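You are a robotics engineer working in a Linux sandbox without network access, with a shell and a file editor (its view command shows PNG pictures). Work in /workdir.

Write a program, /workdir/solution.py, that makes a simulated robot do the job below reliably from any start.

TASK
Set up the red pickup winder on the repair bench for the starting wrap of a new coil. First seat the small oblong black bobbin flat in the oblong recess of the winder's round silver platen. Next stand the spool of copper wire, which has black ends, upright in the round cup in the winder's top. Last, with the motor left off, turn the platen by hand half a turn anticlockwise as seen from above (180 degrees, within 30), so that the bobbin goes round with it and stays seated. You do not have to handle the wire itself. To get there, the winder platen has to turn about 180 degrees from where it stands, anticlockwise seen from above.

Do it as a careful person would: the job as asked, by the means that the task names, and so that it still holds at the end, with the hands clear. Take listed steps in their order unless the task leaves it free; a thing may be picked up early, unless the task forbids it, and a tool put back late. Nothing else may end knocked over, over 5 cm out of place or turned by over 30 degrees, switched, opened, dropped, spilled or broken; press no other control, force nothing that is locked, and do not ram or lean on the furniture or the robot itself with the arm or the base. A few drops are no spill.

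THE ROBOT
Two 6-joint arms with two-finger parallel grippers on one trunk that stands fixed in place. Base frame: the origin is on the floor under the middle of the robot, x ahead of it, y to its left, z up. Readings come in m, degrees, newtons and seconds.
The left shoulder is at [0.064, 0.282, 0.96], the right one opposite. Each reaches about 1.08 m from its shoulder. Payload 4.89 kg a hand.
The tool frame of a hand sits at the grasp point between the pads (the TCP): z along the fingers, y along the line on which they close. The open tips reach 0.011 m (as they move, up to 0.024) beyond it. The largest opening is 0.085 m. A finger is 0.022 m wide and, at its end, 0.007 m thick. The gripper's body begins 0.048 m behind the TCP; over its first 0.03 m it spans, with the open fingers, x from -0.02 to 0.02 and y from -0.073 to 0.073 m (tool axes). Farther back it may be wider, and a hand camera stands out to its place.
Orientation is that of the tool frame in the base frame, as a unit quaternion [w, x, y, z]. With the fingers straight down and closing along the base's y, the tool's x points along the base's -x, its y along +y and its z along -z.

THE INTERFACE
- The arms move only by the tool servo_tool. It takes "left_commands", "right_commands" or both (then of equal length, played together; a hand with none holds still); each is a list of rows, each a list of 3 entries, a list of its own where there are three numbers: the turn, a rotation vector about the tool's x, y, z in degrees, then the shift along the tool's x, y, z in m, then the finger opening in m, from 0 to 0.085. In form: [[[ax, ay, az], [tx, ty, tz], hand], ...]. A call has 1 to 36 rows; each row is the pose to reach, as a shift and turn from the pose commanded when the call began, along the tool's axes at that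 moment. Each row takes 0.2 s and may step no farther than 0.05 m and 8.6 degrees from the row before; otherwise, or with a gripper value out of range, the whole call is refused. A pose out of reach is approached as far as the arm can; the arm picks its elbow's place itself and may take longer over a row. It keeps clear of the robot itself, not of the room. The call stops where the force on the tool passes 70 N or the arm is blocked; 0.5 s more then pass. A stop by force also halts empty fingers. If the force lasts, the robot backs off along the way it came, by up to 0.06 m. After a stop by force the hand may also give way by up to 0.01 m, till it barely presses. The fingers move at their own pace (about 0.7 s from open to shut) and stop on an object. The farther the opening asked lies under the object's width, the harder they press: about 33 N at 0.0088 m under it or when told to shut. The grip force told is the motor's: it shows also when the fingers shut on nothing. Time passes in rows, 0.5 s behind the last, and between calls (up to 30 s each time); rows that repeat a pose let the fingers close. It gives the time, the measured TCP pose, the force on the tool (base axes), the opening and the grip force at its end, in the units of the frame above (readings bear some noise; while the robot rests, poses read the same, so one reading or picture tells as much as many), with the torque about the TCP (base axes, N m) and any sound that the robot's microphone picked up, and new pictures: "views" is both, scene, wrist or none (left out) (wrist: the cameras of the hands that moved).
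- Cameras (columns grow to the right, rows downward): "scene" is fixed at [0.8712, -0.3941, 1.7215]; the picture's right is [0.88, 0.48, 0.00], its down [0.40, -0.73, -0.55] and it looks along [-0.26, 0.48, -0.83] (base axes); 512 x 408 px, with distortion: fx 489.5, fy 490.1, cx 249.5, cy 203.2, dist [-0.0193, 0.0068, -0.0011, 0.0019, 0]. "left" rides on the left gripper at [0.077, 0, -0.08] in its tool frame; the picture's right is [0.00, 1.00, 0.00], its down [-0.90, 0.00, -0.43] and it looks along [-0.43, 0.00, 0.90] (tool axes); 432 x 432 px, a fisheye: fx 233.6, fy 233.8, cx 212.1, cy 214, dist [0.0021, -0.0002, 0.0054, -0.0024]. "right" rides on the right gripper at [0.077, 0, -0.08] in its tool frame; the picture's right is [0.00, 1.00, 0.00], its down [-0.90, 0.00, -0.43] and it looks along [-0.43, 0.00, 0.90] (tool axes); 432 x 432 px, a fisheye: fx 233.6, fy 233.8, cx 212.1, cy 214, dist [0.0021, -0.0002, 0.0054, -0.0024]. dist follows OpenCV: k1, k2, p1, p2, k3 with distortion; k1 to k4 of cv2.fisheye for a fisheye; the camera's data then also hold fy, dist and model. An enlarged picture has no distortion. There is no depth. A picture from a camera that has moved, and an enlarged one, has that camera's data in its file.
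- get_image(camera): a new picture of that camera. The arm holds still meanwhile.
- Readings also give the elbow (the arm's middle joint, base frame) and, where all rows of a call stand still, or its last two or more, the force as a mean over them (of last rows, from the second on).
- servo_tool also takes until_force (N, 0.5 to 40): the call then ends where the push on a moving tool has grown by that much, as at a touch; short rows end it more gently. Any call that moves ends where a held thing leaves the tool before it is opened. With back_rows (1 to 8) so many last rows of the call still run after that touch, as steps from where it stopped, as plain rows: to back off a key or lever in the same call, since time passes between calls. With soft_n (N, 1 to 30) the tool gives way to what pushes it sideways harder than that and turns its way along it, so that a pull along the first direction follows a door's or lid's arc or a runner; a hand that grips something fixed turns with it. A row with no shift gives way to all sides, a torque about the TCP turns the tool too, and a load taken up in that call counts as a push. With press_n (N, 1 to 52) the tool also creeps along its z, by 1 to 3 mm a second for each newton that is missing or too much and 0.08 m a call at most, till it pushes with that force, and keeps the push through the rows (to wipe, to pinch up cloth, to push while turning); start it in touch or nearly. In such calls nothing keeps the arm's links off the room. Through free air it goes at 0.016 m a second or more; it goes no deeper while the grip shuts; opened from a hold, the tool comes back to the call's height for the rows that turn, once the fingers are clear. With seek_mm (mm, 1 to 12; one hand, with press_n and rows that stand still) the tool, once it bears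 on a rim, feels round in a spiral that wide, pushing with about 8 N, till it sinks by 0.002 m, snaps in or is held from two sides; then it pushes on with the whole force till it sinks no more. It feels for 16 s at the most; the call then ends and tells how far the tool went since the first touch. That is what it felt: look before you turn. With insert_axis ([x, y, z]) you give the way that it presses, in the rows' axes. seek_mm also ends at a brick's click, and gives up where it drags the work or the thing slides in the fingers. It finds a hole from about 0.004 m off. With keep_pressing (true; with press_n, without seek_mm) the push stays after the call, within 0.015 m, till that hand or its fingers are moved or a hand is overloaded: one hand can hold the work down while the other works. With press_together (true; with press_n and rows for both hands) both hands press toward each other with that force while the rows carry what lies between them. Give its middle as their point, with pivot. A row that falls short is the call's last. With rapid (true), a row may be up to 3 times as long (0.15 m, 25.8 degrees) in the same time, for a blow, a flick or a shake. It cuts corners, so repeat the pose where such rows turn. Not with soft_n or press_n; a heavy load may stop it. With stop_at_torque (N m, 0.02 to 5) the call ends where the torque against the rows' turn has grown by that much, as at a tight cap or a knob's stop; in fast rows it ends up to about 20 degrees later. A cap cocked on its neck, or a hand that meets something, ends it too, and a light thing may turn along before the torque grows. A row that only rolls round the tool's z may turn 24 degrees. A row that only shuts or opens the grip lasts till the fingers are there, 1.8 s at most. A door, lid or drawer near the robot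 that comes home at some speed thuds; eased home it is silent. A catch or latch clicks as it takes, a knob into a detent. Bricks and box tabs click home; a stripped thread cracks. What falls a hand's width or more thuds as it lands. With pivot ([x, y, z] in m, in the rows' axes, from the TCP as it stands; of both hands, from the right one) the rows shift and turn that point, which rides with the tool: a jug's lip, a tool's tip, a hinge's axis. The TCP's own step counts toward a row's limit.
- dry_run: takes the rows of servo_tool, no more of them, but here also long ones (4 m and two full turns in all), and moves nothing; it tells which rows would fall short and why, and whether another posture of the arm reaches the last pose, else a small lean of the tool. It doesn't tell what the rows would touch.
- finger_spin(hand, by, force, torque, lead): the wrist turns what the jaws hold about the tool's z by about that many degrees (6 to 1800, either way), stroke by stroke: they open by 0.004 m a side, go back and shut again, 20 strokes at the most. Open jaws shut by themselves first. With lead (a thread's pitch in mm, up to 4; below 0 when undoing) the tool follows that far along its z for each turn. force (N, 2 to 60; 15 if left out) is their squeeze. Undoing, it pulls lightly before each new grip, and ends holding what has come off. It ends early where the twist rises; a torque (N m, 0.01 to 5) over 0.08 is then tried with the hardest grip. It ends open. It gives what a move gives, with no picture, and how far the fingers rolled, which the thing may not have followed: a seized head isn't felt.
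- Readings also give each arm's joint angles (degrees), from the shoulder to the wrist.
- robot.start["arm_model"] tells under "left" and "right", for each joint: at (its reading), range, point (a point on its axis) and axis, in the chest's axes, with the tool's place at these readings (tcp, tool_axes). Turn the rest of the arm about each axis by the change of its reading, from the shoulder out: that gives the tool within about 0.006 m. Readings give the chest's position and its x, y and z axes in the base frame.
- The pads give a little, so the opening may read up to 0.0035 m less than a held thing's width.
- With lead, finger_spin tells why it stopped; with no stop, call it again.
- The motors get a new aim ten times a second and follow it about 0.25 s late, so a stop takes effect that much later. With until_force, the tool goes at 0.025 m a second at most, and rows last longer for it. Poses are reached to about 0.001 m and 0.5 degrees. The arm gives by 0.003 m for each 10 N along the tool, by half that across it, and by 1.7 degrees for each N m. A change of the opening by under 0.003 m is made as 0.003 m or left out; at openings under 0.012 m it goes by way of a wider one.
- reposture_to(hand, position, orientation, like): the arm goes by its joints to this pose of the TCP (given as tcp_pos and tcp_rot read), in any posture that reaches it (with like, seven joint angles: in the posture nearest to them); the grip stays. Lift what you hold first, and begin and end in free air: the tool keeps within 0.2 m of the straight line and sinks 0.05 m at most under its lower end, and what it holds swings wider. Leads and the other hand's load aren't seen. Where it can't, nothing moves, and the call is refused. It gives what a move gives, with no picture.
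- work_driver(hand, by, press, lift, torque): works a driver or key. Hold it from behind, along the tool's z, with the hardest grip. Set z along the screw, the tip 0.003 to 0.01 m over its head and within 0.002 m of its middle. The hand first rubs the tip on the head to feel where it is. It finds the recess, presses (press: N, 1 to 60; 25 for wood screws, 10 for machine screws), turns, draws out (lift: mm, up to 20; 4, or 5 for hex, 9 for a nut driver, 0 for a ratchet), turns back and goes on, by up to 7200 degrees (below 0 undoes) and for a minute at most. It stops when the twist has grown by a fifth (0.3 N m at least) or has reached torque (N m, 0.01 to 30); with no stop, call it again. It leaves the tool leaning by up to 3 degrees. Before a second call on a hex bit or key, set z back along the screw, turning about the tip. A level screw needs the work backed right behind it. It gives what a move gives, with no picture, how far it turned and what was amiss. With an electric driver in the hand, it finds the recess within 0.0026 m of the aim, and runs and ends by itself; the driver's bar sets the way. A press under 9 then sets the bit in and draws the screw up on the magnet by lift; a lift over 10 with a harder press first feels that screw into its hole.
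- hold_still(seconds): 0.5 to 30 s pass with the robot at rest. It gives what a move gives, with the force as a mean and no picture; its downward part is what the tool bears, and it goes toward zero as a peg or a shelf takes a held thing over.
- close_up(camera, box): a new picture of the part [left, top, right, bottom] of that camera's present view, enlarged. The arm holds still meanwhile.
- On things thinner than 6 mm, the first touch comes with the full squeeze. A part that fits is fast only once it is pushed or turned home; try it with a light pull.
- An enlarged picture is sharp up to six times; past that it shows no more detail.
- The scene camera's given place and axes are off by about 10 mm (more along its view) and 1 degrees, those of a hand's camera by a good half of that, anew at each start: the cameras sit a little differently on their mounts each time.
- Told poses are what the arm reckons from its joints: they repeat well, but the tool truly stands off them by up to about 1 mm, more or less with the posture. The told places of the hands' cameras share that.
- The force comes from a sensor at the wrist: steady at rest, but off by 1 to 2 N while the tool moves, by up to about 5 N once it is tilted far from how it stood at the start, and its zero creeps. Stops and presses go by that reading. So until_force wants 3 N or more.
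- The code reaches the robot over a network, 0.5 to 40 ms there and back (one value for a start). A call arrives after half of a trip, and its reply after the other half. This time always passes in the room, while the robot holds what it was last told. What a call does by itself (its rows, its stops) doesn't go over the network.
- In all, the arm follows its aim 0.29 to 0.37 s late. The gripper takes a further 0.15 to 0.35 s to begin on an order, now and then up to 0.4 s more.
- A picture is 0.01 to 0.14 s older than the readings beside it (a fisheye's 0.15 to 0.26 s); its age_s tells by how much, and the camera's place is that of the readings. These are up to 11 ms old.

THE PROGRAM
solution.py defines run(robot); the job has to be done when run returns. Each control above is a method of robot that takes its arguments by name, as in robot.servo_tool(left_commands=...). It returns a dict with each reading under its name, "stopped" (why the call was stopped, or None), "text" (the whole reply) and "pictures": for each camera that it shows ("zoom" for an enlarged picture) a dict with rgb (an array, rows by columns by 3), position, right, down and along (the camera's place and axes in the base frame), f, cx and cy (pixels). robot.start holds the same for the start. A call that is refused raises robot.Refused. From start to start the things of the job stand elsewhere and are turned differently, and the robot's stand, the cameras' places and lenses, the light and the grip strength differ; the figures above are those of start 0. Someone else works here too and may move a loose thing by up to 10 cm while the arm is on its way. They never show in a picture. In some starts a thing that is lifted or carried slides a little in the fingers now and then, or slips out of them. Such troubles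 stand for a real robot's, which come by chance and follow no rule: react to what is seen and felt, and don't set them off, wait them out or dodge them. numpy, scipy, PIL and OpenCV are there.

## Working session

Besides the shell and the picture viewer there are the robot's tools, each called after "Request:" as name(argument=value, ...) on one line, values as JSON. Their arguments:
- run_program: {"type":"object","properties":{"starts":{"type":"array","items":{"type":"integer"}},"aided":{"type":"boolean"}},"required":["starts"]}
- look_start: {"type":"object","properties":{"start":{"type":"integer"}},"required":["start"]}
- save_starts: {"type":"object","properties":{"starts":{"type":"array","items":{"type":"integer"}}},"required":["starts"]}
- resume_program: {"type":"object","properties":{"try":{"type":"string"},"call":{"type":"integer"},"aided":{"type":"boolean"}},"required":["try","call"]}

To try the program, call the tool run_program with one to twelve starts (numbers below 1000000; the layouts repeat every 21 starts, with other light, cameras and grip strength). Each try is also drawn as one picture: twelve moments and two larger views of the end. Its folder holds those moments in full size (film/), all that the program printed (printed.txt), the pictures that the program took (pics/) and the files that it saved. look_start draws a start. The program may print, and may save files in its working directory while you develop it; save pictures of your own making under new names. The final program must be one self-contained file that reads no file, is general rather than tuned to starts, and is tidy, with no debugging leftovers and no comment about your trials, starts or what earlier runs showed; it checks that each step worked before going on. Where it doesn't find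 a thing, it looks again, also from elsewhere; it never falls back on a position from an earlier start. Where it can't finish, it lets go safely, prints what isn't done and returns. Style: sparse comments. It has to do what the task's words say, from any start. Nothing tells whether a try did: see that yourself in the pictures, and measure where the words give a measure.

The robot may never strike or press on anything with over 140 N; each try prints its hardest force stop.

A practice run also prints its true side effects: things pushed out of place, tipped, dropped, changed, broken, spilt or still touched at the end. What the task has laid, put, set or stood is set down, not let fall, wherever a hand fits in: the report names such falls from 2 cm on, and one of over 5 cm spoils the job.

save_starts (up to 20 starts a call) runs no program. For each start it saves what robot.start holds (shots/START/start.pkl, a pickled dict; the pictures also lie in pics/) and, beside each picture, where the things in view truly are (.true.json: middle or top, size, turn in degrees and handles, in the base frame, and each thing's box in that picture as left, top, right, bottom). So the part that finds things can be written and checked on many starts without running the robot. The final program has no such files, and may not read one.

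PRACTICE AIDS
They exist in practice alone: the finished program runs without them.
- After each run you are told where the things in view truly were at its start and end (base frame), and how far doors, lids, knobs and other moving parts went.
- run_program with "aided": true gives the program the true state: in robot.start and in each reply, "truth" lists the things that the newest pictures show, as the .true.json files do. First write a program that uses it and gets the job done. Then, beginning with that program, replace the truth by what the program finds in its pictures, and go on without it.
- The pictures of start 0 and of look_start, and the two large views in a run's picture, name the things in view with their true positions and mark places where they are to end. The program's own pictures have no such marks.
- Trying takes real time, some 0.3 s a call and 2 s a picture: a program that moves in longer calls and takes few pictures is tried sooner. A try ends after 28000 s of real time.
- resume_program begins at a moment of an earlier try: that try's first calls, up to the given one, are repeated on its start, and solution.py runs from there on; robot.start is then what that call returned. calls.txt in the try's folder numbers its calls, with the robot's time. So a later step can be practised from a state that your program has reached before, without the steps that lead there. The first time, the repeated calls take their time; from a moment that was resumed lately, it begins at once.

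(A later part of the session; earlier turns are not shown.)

```bash
cd /workdir && cat src/e_job.py; cat dev.py; cat dl.py lg.sh pv.py sub.py mk.sh
```

```text
class Job:
    def __init__(self, robot):
        self.robot, self.arm, self.planner = robot, Arm(robot, "left"), Planner(robot.start)
        self.mount = np.zeros(6)
        self.seats, self.aims, self.known = {}, {}, {}
        self.held = self.hold = None

    def look(self):
        return View(self.robot.get_image(camera="left")["pictures"]["left"], self.arm, self.mount)

    def on_bench(self, x, y, z):
        platen, yaw = self.planner.winder
        return platen * [1, 1, 0] + spin(yaw) @ [x, y, z]

    def avoid_all_but(self, thing):
        self.planner.loose = [spheres_of(other, state) for other, state in self.known.items() if other is not thing]

    def load(self):
        spheres = spheres_of(self.held, self.carried())
        return np.c_[(spheres[:, :3] - self.arm.pose[:3]) @ self.arm.axes, spheres[:, 3]]

    def travel(self, goal):
        self.avoid_all_but(self.held)
        load = self.load() if self.held else None
        for stay_low in (True, False) if self.held else (False,):
            way = self.planner.route(self.arm.pose, goal, max(self.arm.opening, self.arm.grip), load, stay_low)
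            if way is not None:
                return self.check(self.arm.follow(way, 0.025 if self.held else 0.035))
        raise Trouble("there is no free way for the arm")

    def check(self, stop=None):
        thing = self.held
        if thing and (self.arm.opening < thing.width / 2 or "left the tool" in (stop or "")):
            self.known[thing], self.held = self.carried(), None
            raise Trouble(f"the {thing.name} is not in the fingers")
        if stop:
            raise Trouble(stop)

    def look_from(self, poses, gap=0.03):
        """A view from the first of the poses that is free."""
        self.avoid_all_but(None)
        free = np.array(poses)[self.planner.clearance(np.array(poses), OPEN) > gap]
        if not len(free):
            raise Trouble("there is no room to look")
        self.travel(free[0])
        return self.look()

    def look_at(self, point, yaw, lean, distance):
        sight = CAMERA + distance * CAMERA_SIGHT
        return self.look_from([pose_at(point - [back, 0, 0], yaw, lean, sight) for back in np.arange(0, 0.3, 0.02)])

    def look_down_on(self, point):
        now = self.planner.unwound(self.arm.pose)[3]
        ways = sorted(itertools.product(range(90, 331, 30), range(-35, 56, 15)),
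                      key=lambda way: abs(way[0] - now) + 8 * abs(way[1] - 25))
        return self.look_from([pose_at(np.r_[point[:2], BENCH_TOP], *way, CAMERA + 0.34 * CAMERA_SIGHT) for way in ways])

    def survey(self):
        """Finds the winder and calibrates the hand's camera on the things around it."""
        self.check(Arm(self.robot, "right").move(np.array([0.36, -0.46, 1.25, 180, 0])))
        views, platen = [], None
        for pose in ([0.50, 0.05, 1.19, 180, 0], [0.60, 0.05, 1.15, 180, -15],
                     [0.58, -0.10, 1.15, 200, -20], [0.58, 0.22, 1.15, 160, -20]):
            if platen is None or len(views) < 2:
                views.append(self.look_from([pose]))
                found = find_platen(views[-1])
                platen = platen if found is None else found
        if platen is None:
            raise Trouble("the winder is not in sight")
        self.planner.winder = platen, 0.0
        middle = self.on_bench(-0.13, -0.02, 0.87)
        for distance in (0.27, 0.23):
            views += [self.look_at(middle, *way, distance) for way in ((120, 10), (180, 15), (225, 25), (270, 35), (310, 50))]
            self.mount[:], matches = calibrate(views, middle)
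            if matches > 150:
                break
        platen = fit_disc(views[-2], redness, platen, 0.0555, (0.025, 0.012, 0.006, 0.003))[0]
        self.planner.winder = platen, winder_yaw(views[-2], platen)
        self.measure_seats()
        self.search(Spool)

    def measure_seats(self):
        """Each seat is measured with the hand held as it will be for setting down, so that errors cancel."""
        platen, yaw = self.planner.winder
        cup = self.on_bench(*CUP_OFFSET[:2], CUP_FLOOR)
        self.aims = {Spool: pose_at(cup + 0.08 * UP, 315, 50), Bobbin: pose_at(platen + 0.04 * UP, 270 + yaw, 55, PAD_CORNER)}
        for thing, feature, centre, radius in ((Spool, paleness, cup, 0.029), (Bobbin, redness, platen, 0.0555)):
            for height in (0, 0.015, 0.03):
                view = self.look_from([raised(self.aims[thing], height)], gap=0)
                found, share = fit_disc(view, feature, centre, radius, (0.009, 0.004, 0.002, 0.0015))
                if share > 0.6:
                    break
            else:
                raise Trouble(f"the seat of the {thing.name} is not in sight")
            heading = 315 if thing is Spool else 270 + wrap(recess_yaw(view, found) - 270, 180)
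            self.seats[thing] = np.r_[found + thing.half * UP, heading, 0, 0]

    def spot(self, view, thing):
        """The best match for the thing on the bench, the winder or its platen, or None."""
        over = self.planner.over
        winder = lambda points: over(points, FURNITURE[1:2])
        bench = lambda points: over(points, FURNITURE[:1]) & ~winder(points) & ~over(points, CLUTTER[1:], 0.01)
        found = []
        for x, y, level, half, allowed in ((-0.25, 0.05, BENCH_TOP, 0.42, bench), (-0.025, -0.06, WINDER_TOP + 0.005, 0.2, winder)):
            found += find_thing(view, thing, np.r_[self.on_bench(x, y, level + thing.half), 0], half, allowed, 0.0001)
        merit, state = max(found, key=lambda match: match[0], default=(0, None))
        return state if merit > 0.4 else None

    def search(self, thing):
        places = [self.on_bench(x, y, 0) for x, y in ((-0.42, -0.05), (-0.22, -0.17), (-0.52, -0.24), (-0.52, 0.18), (-0.02, -0.1))]
        for place in ([self.known[thing]] if thing in self.known else []) + places:
            state = self.spot(self.look_down_on(place), thing)
            if state is not None:
                self.known[thing] = state
                return state
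        raise Trouble(f"the {thing.name} is not in sight")

    def choose_grasp(self, thing, state, leans, gap=0.006):
        """The turn and lean of a free grasp, or None."""
        self.avoid_all_but(thing)
        for lean in leans:
            poses = np.array([grasp_pose(thing, state, turn, lean) for turn in thing.turns])
            gaps = [self.planner.clearance(raised(poses, height), thing.opening, fingers=False) for height in (0, 0.04, 0.09)]
            gaps = np.min(gaps + [self.planner.clearance(poses, thing.opening) + 0.014], 0)
            rolls = np.abs([self.planner.unwound(pose)[3] - self.seats[thing][3] for pose in poses])
            if gaps.max() > gap:
                return thing.turns[np.argmax(np.where(gaps > gap, np.minimum(gaps, 0.02) * 1e4 - rolls, -1e3))], lean
        return None

    def pick(self, thing):
        """Takes the thing up; returns whether the grasp suits its seat."""
        state = self.search(thing)
        grasp = self.choose_grasp(thing, state, thing.leans + (40, 30, 20, 10, 0, -15, -30))
        if grasp is None:
            raise Trouble(f"the hand has no room at the {thing.name}")
        level = state[2]
        self.arm.set_grip(thing.opening)
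        self.travel(raised(grasp_pose(thing, state, *grasp), thing.hover))
        for leeway, height, step in ((0.025, thing.low, 0.012), (0.004, 0.0, 0.005), (0.004, None, None)):
            found = find_thing(self.look(), thing, np.r_[state[:2], level, state[3]], 0.1, lambda _: True, 0.0005)
            found = [match for match in found if np.linalg.norm((match[1] - state)[:2]) < leeway and match[0] > 0.25]
            if not found:
                raise Trouble(f"the {thing.name} is not where it was seen")
            state = self.known[thing] = max(found, key=lambda match: match[0])[1]
            if step:
                self.check(self.arm.move(raised(grasp_pose(thing, state, *grasp), height), step=step, until_force=4))
        self.arm.set_grip(0.0)
        self.held = thing
        self.note_hold(state if thing is Bobbin else np.r_[state[:3], self.arm.pose[3], 0, 0])
        self.check()
        self.check(self.arm.move(raised(self.arm.pose, 0.022), step=0.008))
        return abs(self.measure_hold()) < thing.slide and grasp[1] in thing.leans

    def note_hold(self, state):
        self.hold = np.r_[(state[:3] - self.arm.pose[:3]) @ self.arm.axes, state[3] - self.arm.pose[3], state[4:]]

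    def carried(self):
        return np.r_[self.arm.pose[:3] + self.arm.axes @ self.hold[:3], self.arm.pose[3] + self.hold[3], self.hold[4:]]

    def pose_for(self, state):
        return pose_at(state[:3], state[3] - wrap(self.hold[3], 180), self.arm.pose[4], self.hold[:3])

    def measure_hold(self):
        """Sees where the held thing is; returns how far it hangs below its proper place in the fingers."""
        thing, view = self.held, self.look()
        slack = [0.005, 0.005, 0.01, min(thing.swivel, 3), 0.3, 0.01]
        guesses = [self.carried() - [0, 0, sag * thing.half, 0, 0, 0] for sag in (0, 0.3, 0.6, 0.9)]
        state, share = max((fit_thing(view, thing, guess, slack, (0.005, 0.003, 0.002, 0.001)) for guess in guesses),
                           key=lambda fit: fit[1])
        if share < 0.5:
            raise Trouble(f"the {thing.name} sits badly in the fingers")
        self.note_hold(state)
        return (self.arm.pose[:3] + self.arm.axes @ thing.pad - state[:3])[2] - thing.pad_height

    def lower(self, state, above):
        """Brings the held thing down from so far above; returns by how much it touched early."""
        goal = self.pose_for(state)
        for _ in range(2):
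            self.check(self.arm.move(raised(goal, above), step=0.008))
        stop = self.arm.move(raised(self.arm.pose, -above - 0.012), step=0.001, until_force=3)
        self.check(stop if stop and "left the tool" in stop else None)
        return self.arm.pose[2] - goal[2]

    def release(self):
        thing, self.known[self.held], self.held = self.held, self.carried(), None
        self.arm.set_grip(thing.width + 0.018)
        self.rise()

    def rise(self):
        self.arm.move(raised(self.arm.pose, 0.055), step=0.012)
        self.arm.set_grip(OPEN)

    def insert(self):
        thing = self.held
        seat = self.seats[thing]
        gate = seat + np.r_[spin(self.planner.winder[1]) @ thing.gate, 0, 0, 0]
        self.travel(self.pose_for(gate))
        for shift in ((0, 0), (0, 0), (1, 0), (-1, 0), (0, 1), (0, -1), (1, 1), (-1, -1), (1, -1), (-1, 1)):
            self.measure_hold()
            goal = seat + np.r_[np.multiply(shift, 0.0015), 0, 0, 0, 0]
            self.check(self.arm.move(raised(self.pose_for(goal), thing.gate[2]), step=0.012))
            if self.lower(goal, thing.gate[2] - 0.015) < 0.0035:
                return self.release()
            self.check(self.arm.move(raised(self.pose_for(goal), thing.gate[2]), self.pose_for(gate), step=0.012))
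        raise Trouble(f"the {thing.name} does not go into its seat")

    def set_aside(self):
        """Sets the held thing down on clear bench, where it can be taken well."""
        thing, here = self.held, self.carried()
        places = [self.on_bench(x, y, BENCH_TOP + thing.half)
                  for x in np.arange(-0.56, -0.19, 0.03) for y in np.arange(-0.18, 0.25, 0.03)]
        spots = [np.r_[place, here[3] + turn, 0, 0] for place in places for turn in range(-90, 91, 30)]
        spots = [spot for spot in spots if self.planner.risk(spheres_of(thing, spot)).max() < 3]
        for spot in sorted(spots, key=lambda spot: np.linalg.norm((spot - here)[:4] * [1, 1, 0, 0.001])):
            goal = self.pose_for(np.r_[spot[:3], spot[3] - self.hold[3] + wrap(self.hold[3], 180)])
            self.avoid_all_but(thing)
            roomy = self.planner.clearance(np.array([raised(goal, 0.02), raised(goal, 0.06)]), thing.opening, self.load()).min() > 0.012
            if roomy and self.choose_grasp(thing, spot, thing.leans[:1], gap=0.016):
                self.travel(raised(goal, 0.025))
                return self.put_down()
        raise Trouble("there is no clear place on the bench")

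    def put_down(self):
        stop = self.arm.move(raised(self.arm.pose, BENCH_TOP - self.arm.pose[2]), step=0.0015, until_force=3)
        self.check(stop if stop and "left the tool" in stop else None)
        self.release()

    def let_go(self):
        for way in (self.set_aside, self.put_down):
            try:
                if self.held:
                    return way()
            except Trouble as trouble:
                print(f"While letting go: {trouble}.")
        self.rise()

    def is_seated(self, thing):
        seat = self.seats[thing]
        if thing is Spool:
            view = self.look_from([raised(self.aims[thing], height) for height in (0.02, 0.04, 0.06)], gap=0.005)
            state, share = fit_thing(view, thing, seat, [0.005, 0.005, 0.01, 0.1, 0.05, 0.01])
            return share > 0.5 and np.linalg.norm((state - seat)[:2]) < 0.005 and abs(state[2] - seat[2]) < 0.005
        view = self.look_at(seat[:3], 180, -25, 0.22)
        top = lambda x: placed(oblong(0.0675, 0.0165, 0.009), x)
        state, share = fit_outline(view, paleness, top, seat[:5], [1e-4, 0.002, 0.01, 0.1, 10], (0.005, 0.003, 0.0015), least=6)
        print("seated?", state - seat[:5], share)
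        return share > 0.25 and abs(state[2] - seat[2]) < 0.004 and abs(state[4]) < 3

    def put(self, thing):
        for _ in range(10):
            try:
                if self.pick(thing):
                    self.insert()
                else:
                    self.set_aside()
            except Trouble as trouble:
                print(f"With the {thing.name}: {trouble}.")
                self.let_go()
            near = thing in self.known and np.linalg.norm((self.known[thing] - self.seats[thing])[:2]) < 0.05
            if near and self.is_seated(thing):
                return
        raise Trouble(f"the {thing.name} could not be seated")

    def stroke(self, start, sweep):
        """Draws the platen round with the shut fingertips, beside the recess."""
        platen = self.seats[Bobbin][:3] - Bobbin.half * UP
        arc = [pose_at(platen + spin(azimuth) @ [0.044, 0, 0], 305, 35, PAD_CORNER)
               for azimuth in np.linspace(start, start + sweep, int(abs(sweep) / 5) + 2)]
        self.arm.set_grip(0.0)
        self.travel(raised(arc[0], 0.04))
        self.check(self.arm.move(raised(arc[0], 0.008), step=0.01))
        self.arm.move(raised(arc[0], -0.006), step=0.001, until_force=4)
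        touch = self.arm.pose[2] - arc[0][2]
        if touch < 0.003:
            self.arm.play([raised(pose, touch - 0.001) for pose in arc])
        self.rise()

    def turn(self):
        seat, turned = self.seats[Bobbin], 0.0
        platen = seat[:3] - Bobbin.half * UP
        for _ in range(8):
            sweep = 0.0
            if abs(180 - turned) > 10:
                start = (125 if turned < 180 else 180) + wrap(seat[3] + 45 - (125 if turned < 180 else 180), 90)
                sweep = min(181 - turned, 92, 230 - start)
                self.stroke(start, sweep)
                view = self.look_from([raised(self.aims[Bobbin], height) for height in (0, 0.02, 0.04)], gap=0)
                change = sweep / 2 + wrap(recess_yaw(view, platen) - seat[3] - sweep / 2, 180)
                turned, seat[3] = turned + change, seat[3] + change
                self.known[Bobbin] = seat
        if abs(180 - turned) > 20:
            raise Trouble(f"the platen has turned by {turned:.0f} degrees")
        for thing in (Bobbin, Spool):
            if not self.is_seated(thing):
                raise Trouble(f"the {thing.name} is no longer seated")
        print(f"The platen has turned by {turned:.0f} degrees.")


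def run(robot):
    job = Job(robot)
    steps = [("finding the things", job.survey), ("seating the bobbin", lambda: job.put(Bobbin)),
             ("standing the spool in its cup", lambda: job.put(Spool)), ("turning the platen", job.turn)]
    try:
        while steps:
            steps[0][1]()
            steps.pop(0)
        job.travel(np.array([0.55, 0.2, 1.12, 270, 30]))
    except (Trouble, robot.Refused) as trouble:
        job.let_go()
        print(f"Stopped: {trouble}.")
    print("Not done: " + ", ".join(name for name, _ in steps) + "." if steps else "Done.")


import pickle, sys, traceback, time
LOG = []
class Spy:
    def __init__(s, robot):
        s.r, s.start, s.Refused, s.n, s.truth = robot, robot.start, robot.Refused, 0, {}
        s.note(robot.start)
    def note(s, reply):
        s.last = reply
        for t in reply.get('truth', []): s.truth[t['name']] = t
    def __getattr__(s, name):
        def call(**k):
            s.n += 1
            k = HOOK(s, name, k)
            reply = getattr(s.r, name)(**k); s.note(reply)
            if reply.get('stopped'): print('  [%d] stop: %s' % (s.n, reply['stopped'][:90]))
            return reply
        return call
HOOK = lambda s, name, k: k
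NAMES = {Bobbin: 'pickup bobbin', Spool: 'copper wire spool'}
JOB = []
def _wrap(name, after):
    f = getattr(Job, name)
    def g(self, *a, **k):
        r = f(self, *a, **k); after(self, r, *a); return r
    setattr(Job, name, g)
def _err(j, thing, state):
    t = j.robot.truth.get(NAMES[thing])
    if t is None or state is None: return 'no truth' if state is not None else 'none'
    return 'err %s dyaw %.1f tilt %s at %s' % (((state[:3] - t['centre']) * 1000).round(1), wrap(state[3] - t['yaw'], 180) if thing is Bobbin else 0, t['tilt'], np.array(t['centre']))
def _look(j, view):
    JOB[:] = [j]
    T = j.robot.truth
    tag = [f.name for f in traceback.extract_stack() if f.name not in ('g', '_look', 'look', 'look_from', 'look_at', 'look_down_on')][-1]
    LOG.append(dict(n=j.robot.n, tag=tag, pose=j.arm.pose, axes=j.arm.axes, opening=j.arm.opening, held=j.held and j.held.name, seats={k.name: v.copy() for k, v in j.seats.items()}, winder=j.planner.winder,
                    truth={k: T[k] for k in T if 'bobbin' in k or 'spool' in k or 'platen' in k}))
_wrap('look', _look)
_wrap('spot', lambda j, r, view, thing: print('[%d] spot' % j.robot.n, thing.name, _err(j, thing, r)))
_wrap('pick', lambda j, r, thing: print('[%d] picked' % j.robot.n, thing.name, r, j.arm.pose[3:].round(0)))
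_wrap('measure_hold', lambda j, r: print('[%d] hold' % j.robot.n, round(r * 1000, 1), (j.arm.axes @ j.hold[:3] @ spin(j.arm.pose[3]) * 1000).round(1), j.arm.opening, _err(j, j.held, j.carried())))
_wrap('lower', lambda j, r, *a: print('[%d] touched early by %.1f' % (j.robot.n, r * 1000)))
_wrap('is_seated', lambda j, r, thing: print('[%d] seated' % j.robot.n, thing.name, r, _err(j, thing, j.seats[thing])))
_wrap('set_aside', lambda j, r: print('[%d] set aside' % j.robot.n))
_wrap('stroke', lambda j, r, *a: print('[%d] stroke' % j.robot.n, np.round(a)))
def _seats(j, r):
    T = j.robot.truth
    print('mount', (j.mount * [1e3, 1e3, 1e3, 57, 57, 57]).round(1), 'yaw %.1f' % j.planner.winder[1], 'recess %.1f' % j.seats[Bobbin][3],
          *[((j.seats[k][:2] - T[n]['top'][:2]) * 1000).round(1) for k, n in ((Bobbin, 'winder platen recess'), (Spool, 'winder spool cup')) if n in T],
          *[((j.planner.winder[0][:2] - T[n]['top'][:2]) * 1000).round(1) for n in ('winder platen recess',) if n in T])
_wrap('measure_seats', _seats)
_run = run
def run(robot):
    sys.stdout = open('out.txt', 'w', buffering=1)
    np.set_printoptions(precision=4, suppress=True, linewidth=200)
    spy = Spy(robot)
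    try:
        _run(spy)
    except Exception:
        print(traceback.format_exc())
    finally:
        print('platen', spy.truth.get('winder platen', {}).get('now'), 'calls', spy.n)
        pickle.dump(dict(log=LOG, mount=JOB[0].mount), open('log.pkl', 'wb'))
from main import *
from lib0 import loadpic
np.set_printoptions(precision=4,suppress=True,linewidth=200)
CA=np.array([[0,-0.9032,-0.4293],[1,0,0],[0,-0.4293,0.9032]])
class FakeArm:
    def __init__(s,p,opening):
        F=np.stack([p['right'],p['down'],p['along']],1);s.axes=F@CA.T;s.pose=np.r_[p['position']-s.axes@CAMERA,0,0];s.opening=opening
def view(f,mount,opening=0.085):
    p=loadpic(f);return View(p,FakeArm(p,opening),mount)
def show(v,shapes,s=1.5,col=(0,255,0)):
    im=cv2.resize(v.picture['rgb'][:,:,::-1],None,fx=s,fy=s,interpolation=cv2.INTER_CUBIC)
    for X in shapes:
        uv=np.float32((v.project(X)+0.5)*s-0.5);h=cv2.convexHull(uv)
        cv2.polylines(im,[np.int32(np.round(h*16))],True,col,1,cv2.LINE_AA,4)
    return im
def sheet(ims,n,f='pics/a.png'):
    ims=list(ims)
    while len(ims)%n: ims.append(np.zeros_like(ims[0]))
    cv2.imwrite(f,np.vstack([np.hstack(ims[i:i+n]) for i in range(0,len(ims),n)]))
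import pickle,glob
B,S='pickup bobbin','copper wire spool'
class LA:
    def __init__(s,r): s.pose,s.axes,s.opening=r['pose'],r['axes'],r['opening']
def recs(pattern,calibrated=True):
    for d in sorted(glob.glob(pattern),key=lambda d:(d.split('_')[0],int(d.split('start')[1]))):
        try: L=pickle.load(open(d+'/log.pkl','rb'))
        except FileNotFoundError: continue
        m=L['mount'].copy() if calibrated else np.zeros(6)
        for r,f in zip(L['log'],sorted(glob.glob(d+'/pics/*_left.png'))[1:]):
            r['dir']=d;r['mount']=m;r['file']=f
        yield d,L['log']
def V(r): return View(loadpic(r['file']),LA(r),r['mount'])
def tP(log): 
    for r in log[::-1]:
        if 'winder platen recess' in r['truth']: return np.array(r['truth']['winder platen recess']['top'])
for d in "$@"; do echo "== $d"; grep -v "force on the tool changed\|^seated?\|stroke" runs/$d/out.txt | cut -c1-170; done
# usage: pv.py ncols run:call,call,... (call may be a tag)
from dl import *
import sys
A=[]
for a in sys.argv[2:]:
    run,calls=a.split(':');r0,s0=run.split('_')
    for d,log in recs('runs/%03d_start%s'%(int(r0),s0)):
        for c in calls.split(','):
            for r in [r for r in log if str(r['n'])==c or r['tag']==c]:
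                im=cv2.imread(r['file']);im=np.uint8(255*(im/255)**0.8);cv2.putText(im,'%s:%d %s'%(run,r['n'],r['tag']),(3,14),0,0.5,(0,255,255),1);A.append(im)
sheet(A,int(sys.argv[1]))
def sub(f,*pairs):
    s=open(f).read()
    for a,b in pairs:
        assert a in s,a
        s=s.replace(a,b)
    open(f,'w').write(s)
cd /workdir; cat src/a_head.py src/b_arm.py src/c_see.py src/d_find.py src/e_job.py > main.py; cat main.py "$@" > solution.py; python -m py_compile solution.py
```

View /workdir/start0/pics/000_scene.png

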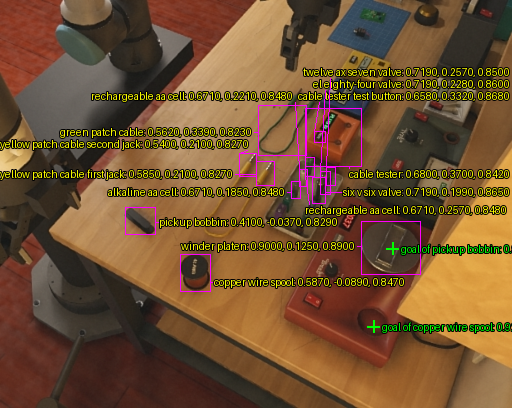

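```bash
cd /workdir && ls runs | tail -30; sh lg.sh 013_start7 013_start14 | head -120; ls runs/013_start7
```

```text
005_start3
006_start3
007_start0
008_start0
009_start1
009_start2
010_start1
010_start2
011_start10
011_start11
011_start12
011_start13
011_start14
011_start3
011_start4
011_start5
011_start6
011_start7
011_start8
011_start9
012_start0
012_start6
013_start12
013_start14
013_start15
013_start16
013_start17
013_start18
013_start4
013_start7
== 013_start7
mount [-0.2  1.  -9.2  0.   0.8 -0.7] yaw 0.0 recess 270.4 [-1.9  0.1] [-1.8 -1.5] [-4.9 -0.5]
[21] spot spool err [-1.4 -0.2  0. ] dyaw 0.0 tilt 0 at [0.41  0.006 0.847]
[23] spot bobbin err [-1.9 -0.8  0. ] dyaw 0.4 tilt 0 at [0.384 0.186 0.829]
[33] hold 1.4 [ 14.4  -1.4 -26.6] 0.016 err [-1.1 -0.8 -0.9] dyaw 0.7 tilt 0 at [0.383 0.186 0.85 ]
[33] picked bobbin True [-90.  55.]
  [34] stop: stopped in row 14 (left hand): the held thing left the tool; the commanded pose is now the
With the bobbin: the bobbin is not in the fingers.
[38] spot bobbin err [-2.6 -1.2  0. ] dyaw 0.8 tilt 0 at [ 0.481 -0.011  0.829]
[48] hold 2.2 [ 13.3   0.8 -27.4] 0.016 err [-1.3  1.  -2.4] dyaw -0.3 tilt 0 at [ 0.479 -0.011  0.851]
[48] picked bobbin True [90. 55.]
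  [50] stop: stopped in row 6 (left hand): the held thing left the tool; the commanded pose is now the 
With the bobbin: the bobbin is not in the fingers.
[54] spot bobbin none
[56] spot bobbin err [-19.2 -19.2   5. ] dyaw 25.1 tilt 180 at [0.825 0.022 0.889]
With the bobbin: the bobbin is not where it was seen.
[65] spot bobbin err [ 15.2 141.4   5. ] dyaw -65.9 tilt 180 at [0.825 0.022 0.889]
With the bobbin: the bobbin is not where it was seen.
With the bobbin: there is no free way for the arm.
With the bobbin: there is no free way for the arm.
With the bobbin: there is no free way for the arm.
With the bobbin: there is no free way for the arm.
With the bobbin: there is no free way for the arm.
[82] spot bobbin err [-491.6  -65.8  -60. ] dyaw -32.1 tilt 180 at [0.825 0.022 0.889]
With the bobbin: the bobbin is not where it was seen.
Stopped: the bobbin could not be seated.
Not done: seating the bobbin, standing the spool in its cup, turning the platen.
platen -0.0 calls 89
== 013_start14
mount [-4.3 -3.   5.6  0.2 -0.3 -0. ] yaw 0.3 recess 270.6 [-0.2  1.7] [-1.1  0.3] [-1.5  1.3]
[21] spot spool err [0.4 1.4 0. ] dyaw 0.0 tilt 0 at [ 0.525 -0.097  0.847]
[23] spot bobbin err [-0.2  0.2  0. ] dyaw 0.2 tilt 0 at [0.365 0.025 0.829]
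[33] hold 0.4 [ 13.6  -1.2 -25.6] 0.0161 err [ 1.   1.  -0.3] dyaw 0.3 tilt 1 at [0.364 0.027 0.851]
[33] picked bobbin True [-159.   55.]
  [34] stop: stopped in row 22 (left hand): the held thing left the tool; the commanded pose is now the
With the bobbin: the bobbin is not in the fingers.
[38] spot bobbin err [-0.5  0.3  0. ] dyaw 0.6 tilt 0 at [ 0.695 -0.073  0.829]
  [48] stop: stopped in row 6 (left hand): the held thing left the tool; the commanded pose is now the 
With the bobbin: the bobbin is not in the fingers.
[52] spot bobbin err [0.3 0.8 0. ] dyaw 0.2 tilt 0 at [ 0.694 -0.072  0.829]
[62] hold 0.4 [ 13.2   0.1 -25.6] 0.0161 err [-0.7 -0.  -0.2] dyaw 0.4 tilt 0 at [ 0.695 -0.073  0.851]
[62] picked bobbin True [59. 55.]
With the bobbin: there is no free way for the arm.
[67] set aside
[69] spot bobbin err [-0.3  0.7  0. ] dyaw 0.7 tilt 0 at [ 0.7   -0.074  0.829]
[79] hold -0.7 [ 13.2   0.2 -24.5] 0.0161 err [-0.5  0.2  0.3] dyaw 0.4 tilt 1 at [ 0.7   -0.075  0.851]
[79] picked bobbin True [59. 55.]
With the bobbin: there is no free way for the arm.
[84] set aside
[86] spot bobbin err [-0.7  0.8  0. ] dyaw 0.3 tilt 0 at [ 0.7   -0.074  0.829]
[96] hold 0.5 [ 13.4   0.2 -25.9] 0.0161 err [-0.7 -0.9 -0.2] dyaw 0.6 tilt 0 at [ 0.7   -0.074  0.851]
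[96] picked bobbin True [59. 55.]
With the bobbin: there is no free way for the arm.
[101] set aside
[103] spot bobbin err [0.  1.3 0. ] dyaw 0.4 tilt 0 at [ 0.699 -0.075  0.829]
[113] hold 0.3 [ 13.    0.1 -25.5] 0.0161 err [-0.  -0.3 -0.5] dyaw 0.5 tilt 0 at [ 0.699 -0.075  0.851]
[113] picked bobbin True [60. 55.]
With the bobbin: there is no free way for the arm.
[118] set aside
[120] spot bobbin err [-0.2  1.3  0. ] dyaw 0.4 tilt 0 at [ 0.7   -0.075  0.829]
[130] hold -0.1 [ 13.   -0.  -25.2] 0.0161 err [-0.8 -0.8  0.1] dyaw 0.7 tilt 0 at [ 0.7   -0.074  0.851]
[130] picked bobbin True [60. 55.]
With the bobbin: there is no free way for the arm.
[135] set aside
[137] spot bobbin err [-0.1  1.4  0. ] dyaw -0.5 tilt 0 at [ 0.7   -0.075  0.829]
[147] hold 0.6 [ 13.3  -0.  -25.9] 0.0161 err [-0.1 -0.9 -0.2] dyaw -0.2 tilt 0 at [ 0.7   -0.075  0.851]
[147] picked bobbin True [60. 55.]
With the bobbin: there is no free way for the arm.
[152] set aside
[154] spot bobbin err [-0.5  0.9  0. ] dyaw -0.4 tilt 0 at [ 0.7   -0.074  0.829]
[164] hold -0.3 [ 13.2   0.3 -24.9] 0.0161 err [-0.2 -0.7 -0.5] dyaw -0.2 tilt 0 at [ 0.699 -0.074  0.851]
[164] picked bobbin True [60. 55.]
With the bobbin: there is no free way for the arm.
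[169] set aside
[171] spot bobbin err [-0.4  1.6  0. ] dyaw -0.3 tilt 0 at [ 0.7   -0.075  0.829]
  [180] stop: stopped in row 6 (left hand): the held thing left the tool; the commanded pose is now the 
With the bobbin: the bobbin is not in the fingers.
Stopped: the bobbin could not be seated.
Not done: seating the bobbin, standing the spool in its cup, turning the platen.
platen -0.0 calls 184
calls.txt
film
film.png
log.pkl
out.txt
pics
printed.txt
solution.py
```

```bash
cd /workdir && sh lg.sh 012_start6 013_start4 | cut -c1-140; cat t7.py | head -50; cat lib0.py | head -40
```

```text
== 012_start6
mount [-2.3  5.8 -5.7 -0.6  0.1 -0.1] yaw -0.3 recess 270.0 [-0.9  1.1] [-0.2 -0.1] [-4.6 -0.4]
[21] spot spool none
[23] spot spool err [-0.4  1.5  0. ] dyaw 0.0 tilt 0 at [ 0.504 -0.158  0.847]
[25] spot bobbin err [-2.9  0.6  0. ] dyaw -0.0 tilt 0 at [ 0.579 -0.061  0.829]
[35] hold True [  7.5  -0.2 -30.4] 0.0159 err [-1.1  0.6 -2.5] dyaw -0.3 tilt 0 at [ 0.579 -0.061  0.851]
[35] picked bobbin False [-72.  39.]
[40] set aside
[42] spot bobbin err [-1.6  0.9 -3. ] dyaw -0.2 tilt 4 at [ 0.525 -0.073  0.832]
[52] hold True [ 12.9  -0.6 -25.4] 0.0159 err [-0.7  1.  -2.5] dyaw -0.1 tilt 4 at [ 0.525 -0.073  0.853]
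[52] picked bobbin True [-72.  55.]
[54] hold True [ 12.9  -0.8 -25. ] 0.0159 err [-0.9  1.3 -2.3] dyaw 0.1 tilt 3 at [0.813 0.076 0.934]
[58] touched early by -0.1
[63] seated bobbin True err [0.1 1.1 0. ] dyaw 0.0 tilt 0 at [0.849 0.075 0.902]
[65] spot spool err [-1.3  0.6  0. ] dyaw 0.0 tilt 0 at [ 0.504 -0.158  0.847]
[75] hold True [  0.2  -0.3 -20.1] 0.0536 err [-0.4  1.2 -1.3] dyaw 0.0 tilt 0 at [ 0.504 -0.158  0.869]
[75] picked spool True [-65.  50.]
[77] hold True [  0.8  -0.2 -29.3] 0.054 err [-5.7  4.8 12.5] dyaw 0.0 tilt 0 at [ 0.881 -0.081  0.907]
[81] touched early by 27.5
[83] hold False [  6.1   0.1 -41.8] 0.054 err [-1.3  1.7  0.4] dyaw 0.0 tilt 1 at [ 0.88  -0.081  0.913]
With the spool: the spool has slid in the fingers.
[88] set aside
[90] spot spool err [-1.6  0.7  0. ] dyaw 0.0 tilt 0 at [ 0.647 -0.076  0.847]
With the spool: the spool is not in the fingers.
[102] spot spool err [-1.2  0.6  0. ] dyaw 0.0 tilt 0 at [ 0.647 -0.076  0.847]
[112] hold True [  0.6   0.1 -20.3] 0.0532 err [-1.1  0.9 -1.1] dyaw 0.0 tilt 0 at [ 0.647 -0.076  0.868]
[112] picked spool True [-47.  50.]
[114] hold True [  0.3   0.3 -20.1] 0.0532 err [-1.5  1.3 -0.7] dyaw 0.0 tilt 0 at [ 0.876 -0.076  0.928]
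[118] touched early by -1.2
[123] seated spool True err [-1.2  0.9  0. ] dyaw 0.0 tilt 0 at [ 0.876 -0.076  0.892]
[143] seated bobbin True err [-1.9  2.1  0. ] dyaw -0.2 tilt 0 at [0.851 0.074 0.902]
[145] seated spool True err [-1.2  0.9  0. ] dyaw 0.0 tilt 0 at [ 0.876 -0.076  0.892]
The platen has turned by 173 degrees.
Done.
platen 173.2 calls 146
== 013_start4
mount [-4.4  4.8 -7.7 -0.5 -0.1  0.7] yaw 0.1 recess 270.5 [-0.5 -2.1] [ 0.6 -2.8] [-3.5 -1.5]
[21] spot spool err [-2.3 -0.8  0. ] dyaw 0.0 tilt 0 at [ 0.712 -0.046  0.847]
[23] spot bobbin none
[25] spot bobbin none
[27] spot bobbin none
[29] spot bobbin err [-0.1  0.3  0. ] dyaw -0.3 tilt 0 at [0.349 0.094 0.829]
[39] hold 3.6 [ 13.5   1.2 -28.9] 0.0159 err [-1.2 -0.1 -2.8] dyaw 0.3 tilt 1 at [0.348 0.094 0.85 ]
[39] picked bobbin True [115.  55.]
[42] hold 3.2 [ 14.8  -0.1 -28.3] 0.0159 err [-0.2 -3.1 -1.6] dyaw -0.4 tilt 1 at [0.862 0.074 0.936]
[46] touched early by -1.9
[51] seated bobbin True err [-0.5 -3.1  0. ] dyaw -0.5 tilt 0 at [0.9   0.076 0.902]
[53] spot spool err [-0.1 -1.5  0. ] dyaw 0.0 tilt 0 at [ 0.712 -0.046  0.847]
[64] hold 2.0 [  0.1  -0.3 -21. ] 0.0533 err [ 0.2 -0.6 -2.3] dyaw 0.0 tilt 1 at [ 0.712 -0.047  0.869]
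[64] picked spool True [45. 50.]
With the spool: there is no free way for the arm.
[69] set aside
[71] spot spool err [-1.  -0.4  0. ] dyaw 0.0 tilt 0 at [ 0.697 -0.046  0.847]
[81] hold 1.6 [  0.1   0.3 -20.6] 0.0529 err [-0.3 -0.4 -2.3] dyaw 0.0 tilt 0 at [ 0.697 -0.046  0.869]
[81] picked spool True [60. 50.]
[84] hold 9.5 [  0.8  -0.7 -28.5] 0.0529 err [ 0.1 -1.4 -0.3] dyaw 0.0 tilt 0 at [ 0.925 -0.078  0.925]
[88] touched early by -0.3
[93] seated spool True err [ 0.6 -1.8  0. ] dyaw 0.0 tilt 0 at [ 0.925 -0.076  0.892]
[113] seated bobbin True err [-0.5 -1.1  0. ] dyaw -0.5 tilt 0 at [0.9   0.074 0.902]
[115] seated spool True err [ 0.6 -1.8  0. ] dyaw 0.0 tilt 0 at [ 0.925 -0.076  0.892]
The platen has turned by 178 degrees.
Done.
platen 178.1 calls 116
from dl import *
from lib0 import load,truth
import time
ims=[]
for st in range(21):
    T=truth(st);pl=Planner(load(st));P=np.array(T['winder platen recess']['top']);pl.winder=P,0.0
    im=np.full((330,430,3),255,np.uint8);px=lambda p:(int((p[0]+0.68)*500),int((0.36-p[1])*500))
    for b in np.vstack([FURNITURE[:5],CLUTTER]): cv2.rectangle(im,px(b[[0,2]]),px(b[[1,3]]),(150,150,150))
    S_={}
    for n,K in ((B,Bobbin),(S,Spool)):
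        if n in T: S_[n]=np.c_[placed(K.spheres[:,:3],np.r_[T[n]['centre'],T[n]['yaw'],0,0]),K.spheres[:,3]]
    pl.loose=dict(S_);msg=''
    for n,K,tg,yp,op,tool,up,leans,col in ((B,Bobbin,P+[-0.035,0,0.009+0.03],270,0.05,PAD_CORNER,0.003,(55,50,60),(255,0,0)),(S,Spool,P*[1,1,0]+CUP_OFFSET+[0,0,0.88+0.027+0.02],315,0.085,(0,0,0),0.019,(50,55,45,60),(0,0,255))):
        if n not in T: continue
        c=np.array(T[n]['centre']);y=T[n]['yaw'];del pl.loose[n]
        for lean in leans:
            cand=np.array([pose_at(c+up*UP,a,lean,tool) for a in ([y,y+180] if n==B else range(0,360,15))])
            gap=np.min([pl.clearance(raised(cand,h),op,fingers=False) for h in (0,0.04,0.08)],0)
            if gap.max()>0.006: break
        else: msg+=' nograsp '+n;continue
        g=cand[np.argmax(np.minimum(gap,0.02)*1e4-np.abs(np.array([pl.unwound(k)[3] for k in cand])-yp))]
        ld=S_[n].copy();ld[:,:3]=(ld[:,:3]-g[:3])@attitude(*g[3:])
        t0=time.time();way=pl.route(raised(g,0.022),pose_at(tg+up*UP,yp,lean,tool),K.width,ld);dt=time.time()-t0
        if way is None: msg+=' noway '+n;continue
        msg+=' | %s lean %d t %.1f n %d'%(K.name,lean,dt,len(way))
        for a,b in zip(way,way[1:]): cv2.line(im,px(a[:3]-P),px(b[:3]-P),col,1,cv2.LINE_AA)
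        for a in way: cv2.putText(im,'%d/%d'%((a[2]-g[2])*1000,a[3]),px(a[:3]-P),0,0.33,col,1)
    cv2.putText(im,str(st),(5,20),0,0.6,(0,0,0),1);ims.append(im);print(st,msg)
sheet(ims[:16],4)
import pickle, json, numpy as np, cv2
def load(s):
    return pickle.load(open(f'shots/{s}/start.pkl','rb'))
def truth(s):
    T={}
    for c in ('left','right','scene'):
        for t in json.load(open(f'shots/{s}/pics/000_{c}.true.json'))['things']:
            T[t['name']]=t
    return T
def ray(p,uv):
    uv=np.array(uv,float).reshape(-1,1,2)
    K=np.array([[p['f'],0,p['cx']],[0,p.get('fy',p['f']),p['cy']],[0,0,1]])
    m=p.get('model')
    if m=='fisheye': n=cv2.fisheye.undistortPoints(uv,K,np.array(p['dist'],float))
    elif m: n=cv2.undistortPoints(uv,K,np.array(p['dist'],float))
    else: n=cv2.undistortPoints(uv,K,None)
    n=n.reshape(-1,2)
    d=n[:,:1]*np.array(p['right'])+n[:,1:]*np.array(p['down'])+np.array(p['along'])
    return d/np.linalg.norm(d,axis=1,keepdims=True)
def tri(os,ds):
    A=np.zeros((3,3));b=np.zeros(3)
    for o,d in zip(os,ds):
        M=np.eye(3)-np.outer(d,d);A+=M;b+=M@o
    x=np.linalg.solve(A,b)
    return x,[np.linalg.norm(np.cross(x-o,d)) for o,d in zip(os,ds)]
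def plane(p,uv,z):
    d=ray(p,uv);o=np.array(p['position'])
    return o+d*((z-o[2])/d[:,2:3])
def loadpic(f):
    p=json.load(open(f.replace('.png','.json')))
    p['rgb']=cv2.imread(f)[:,:,::-1].copy()
    for k in ('position','right','down','along'): p[k]=np.array(p[k])
    return p
```

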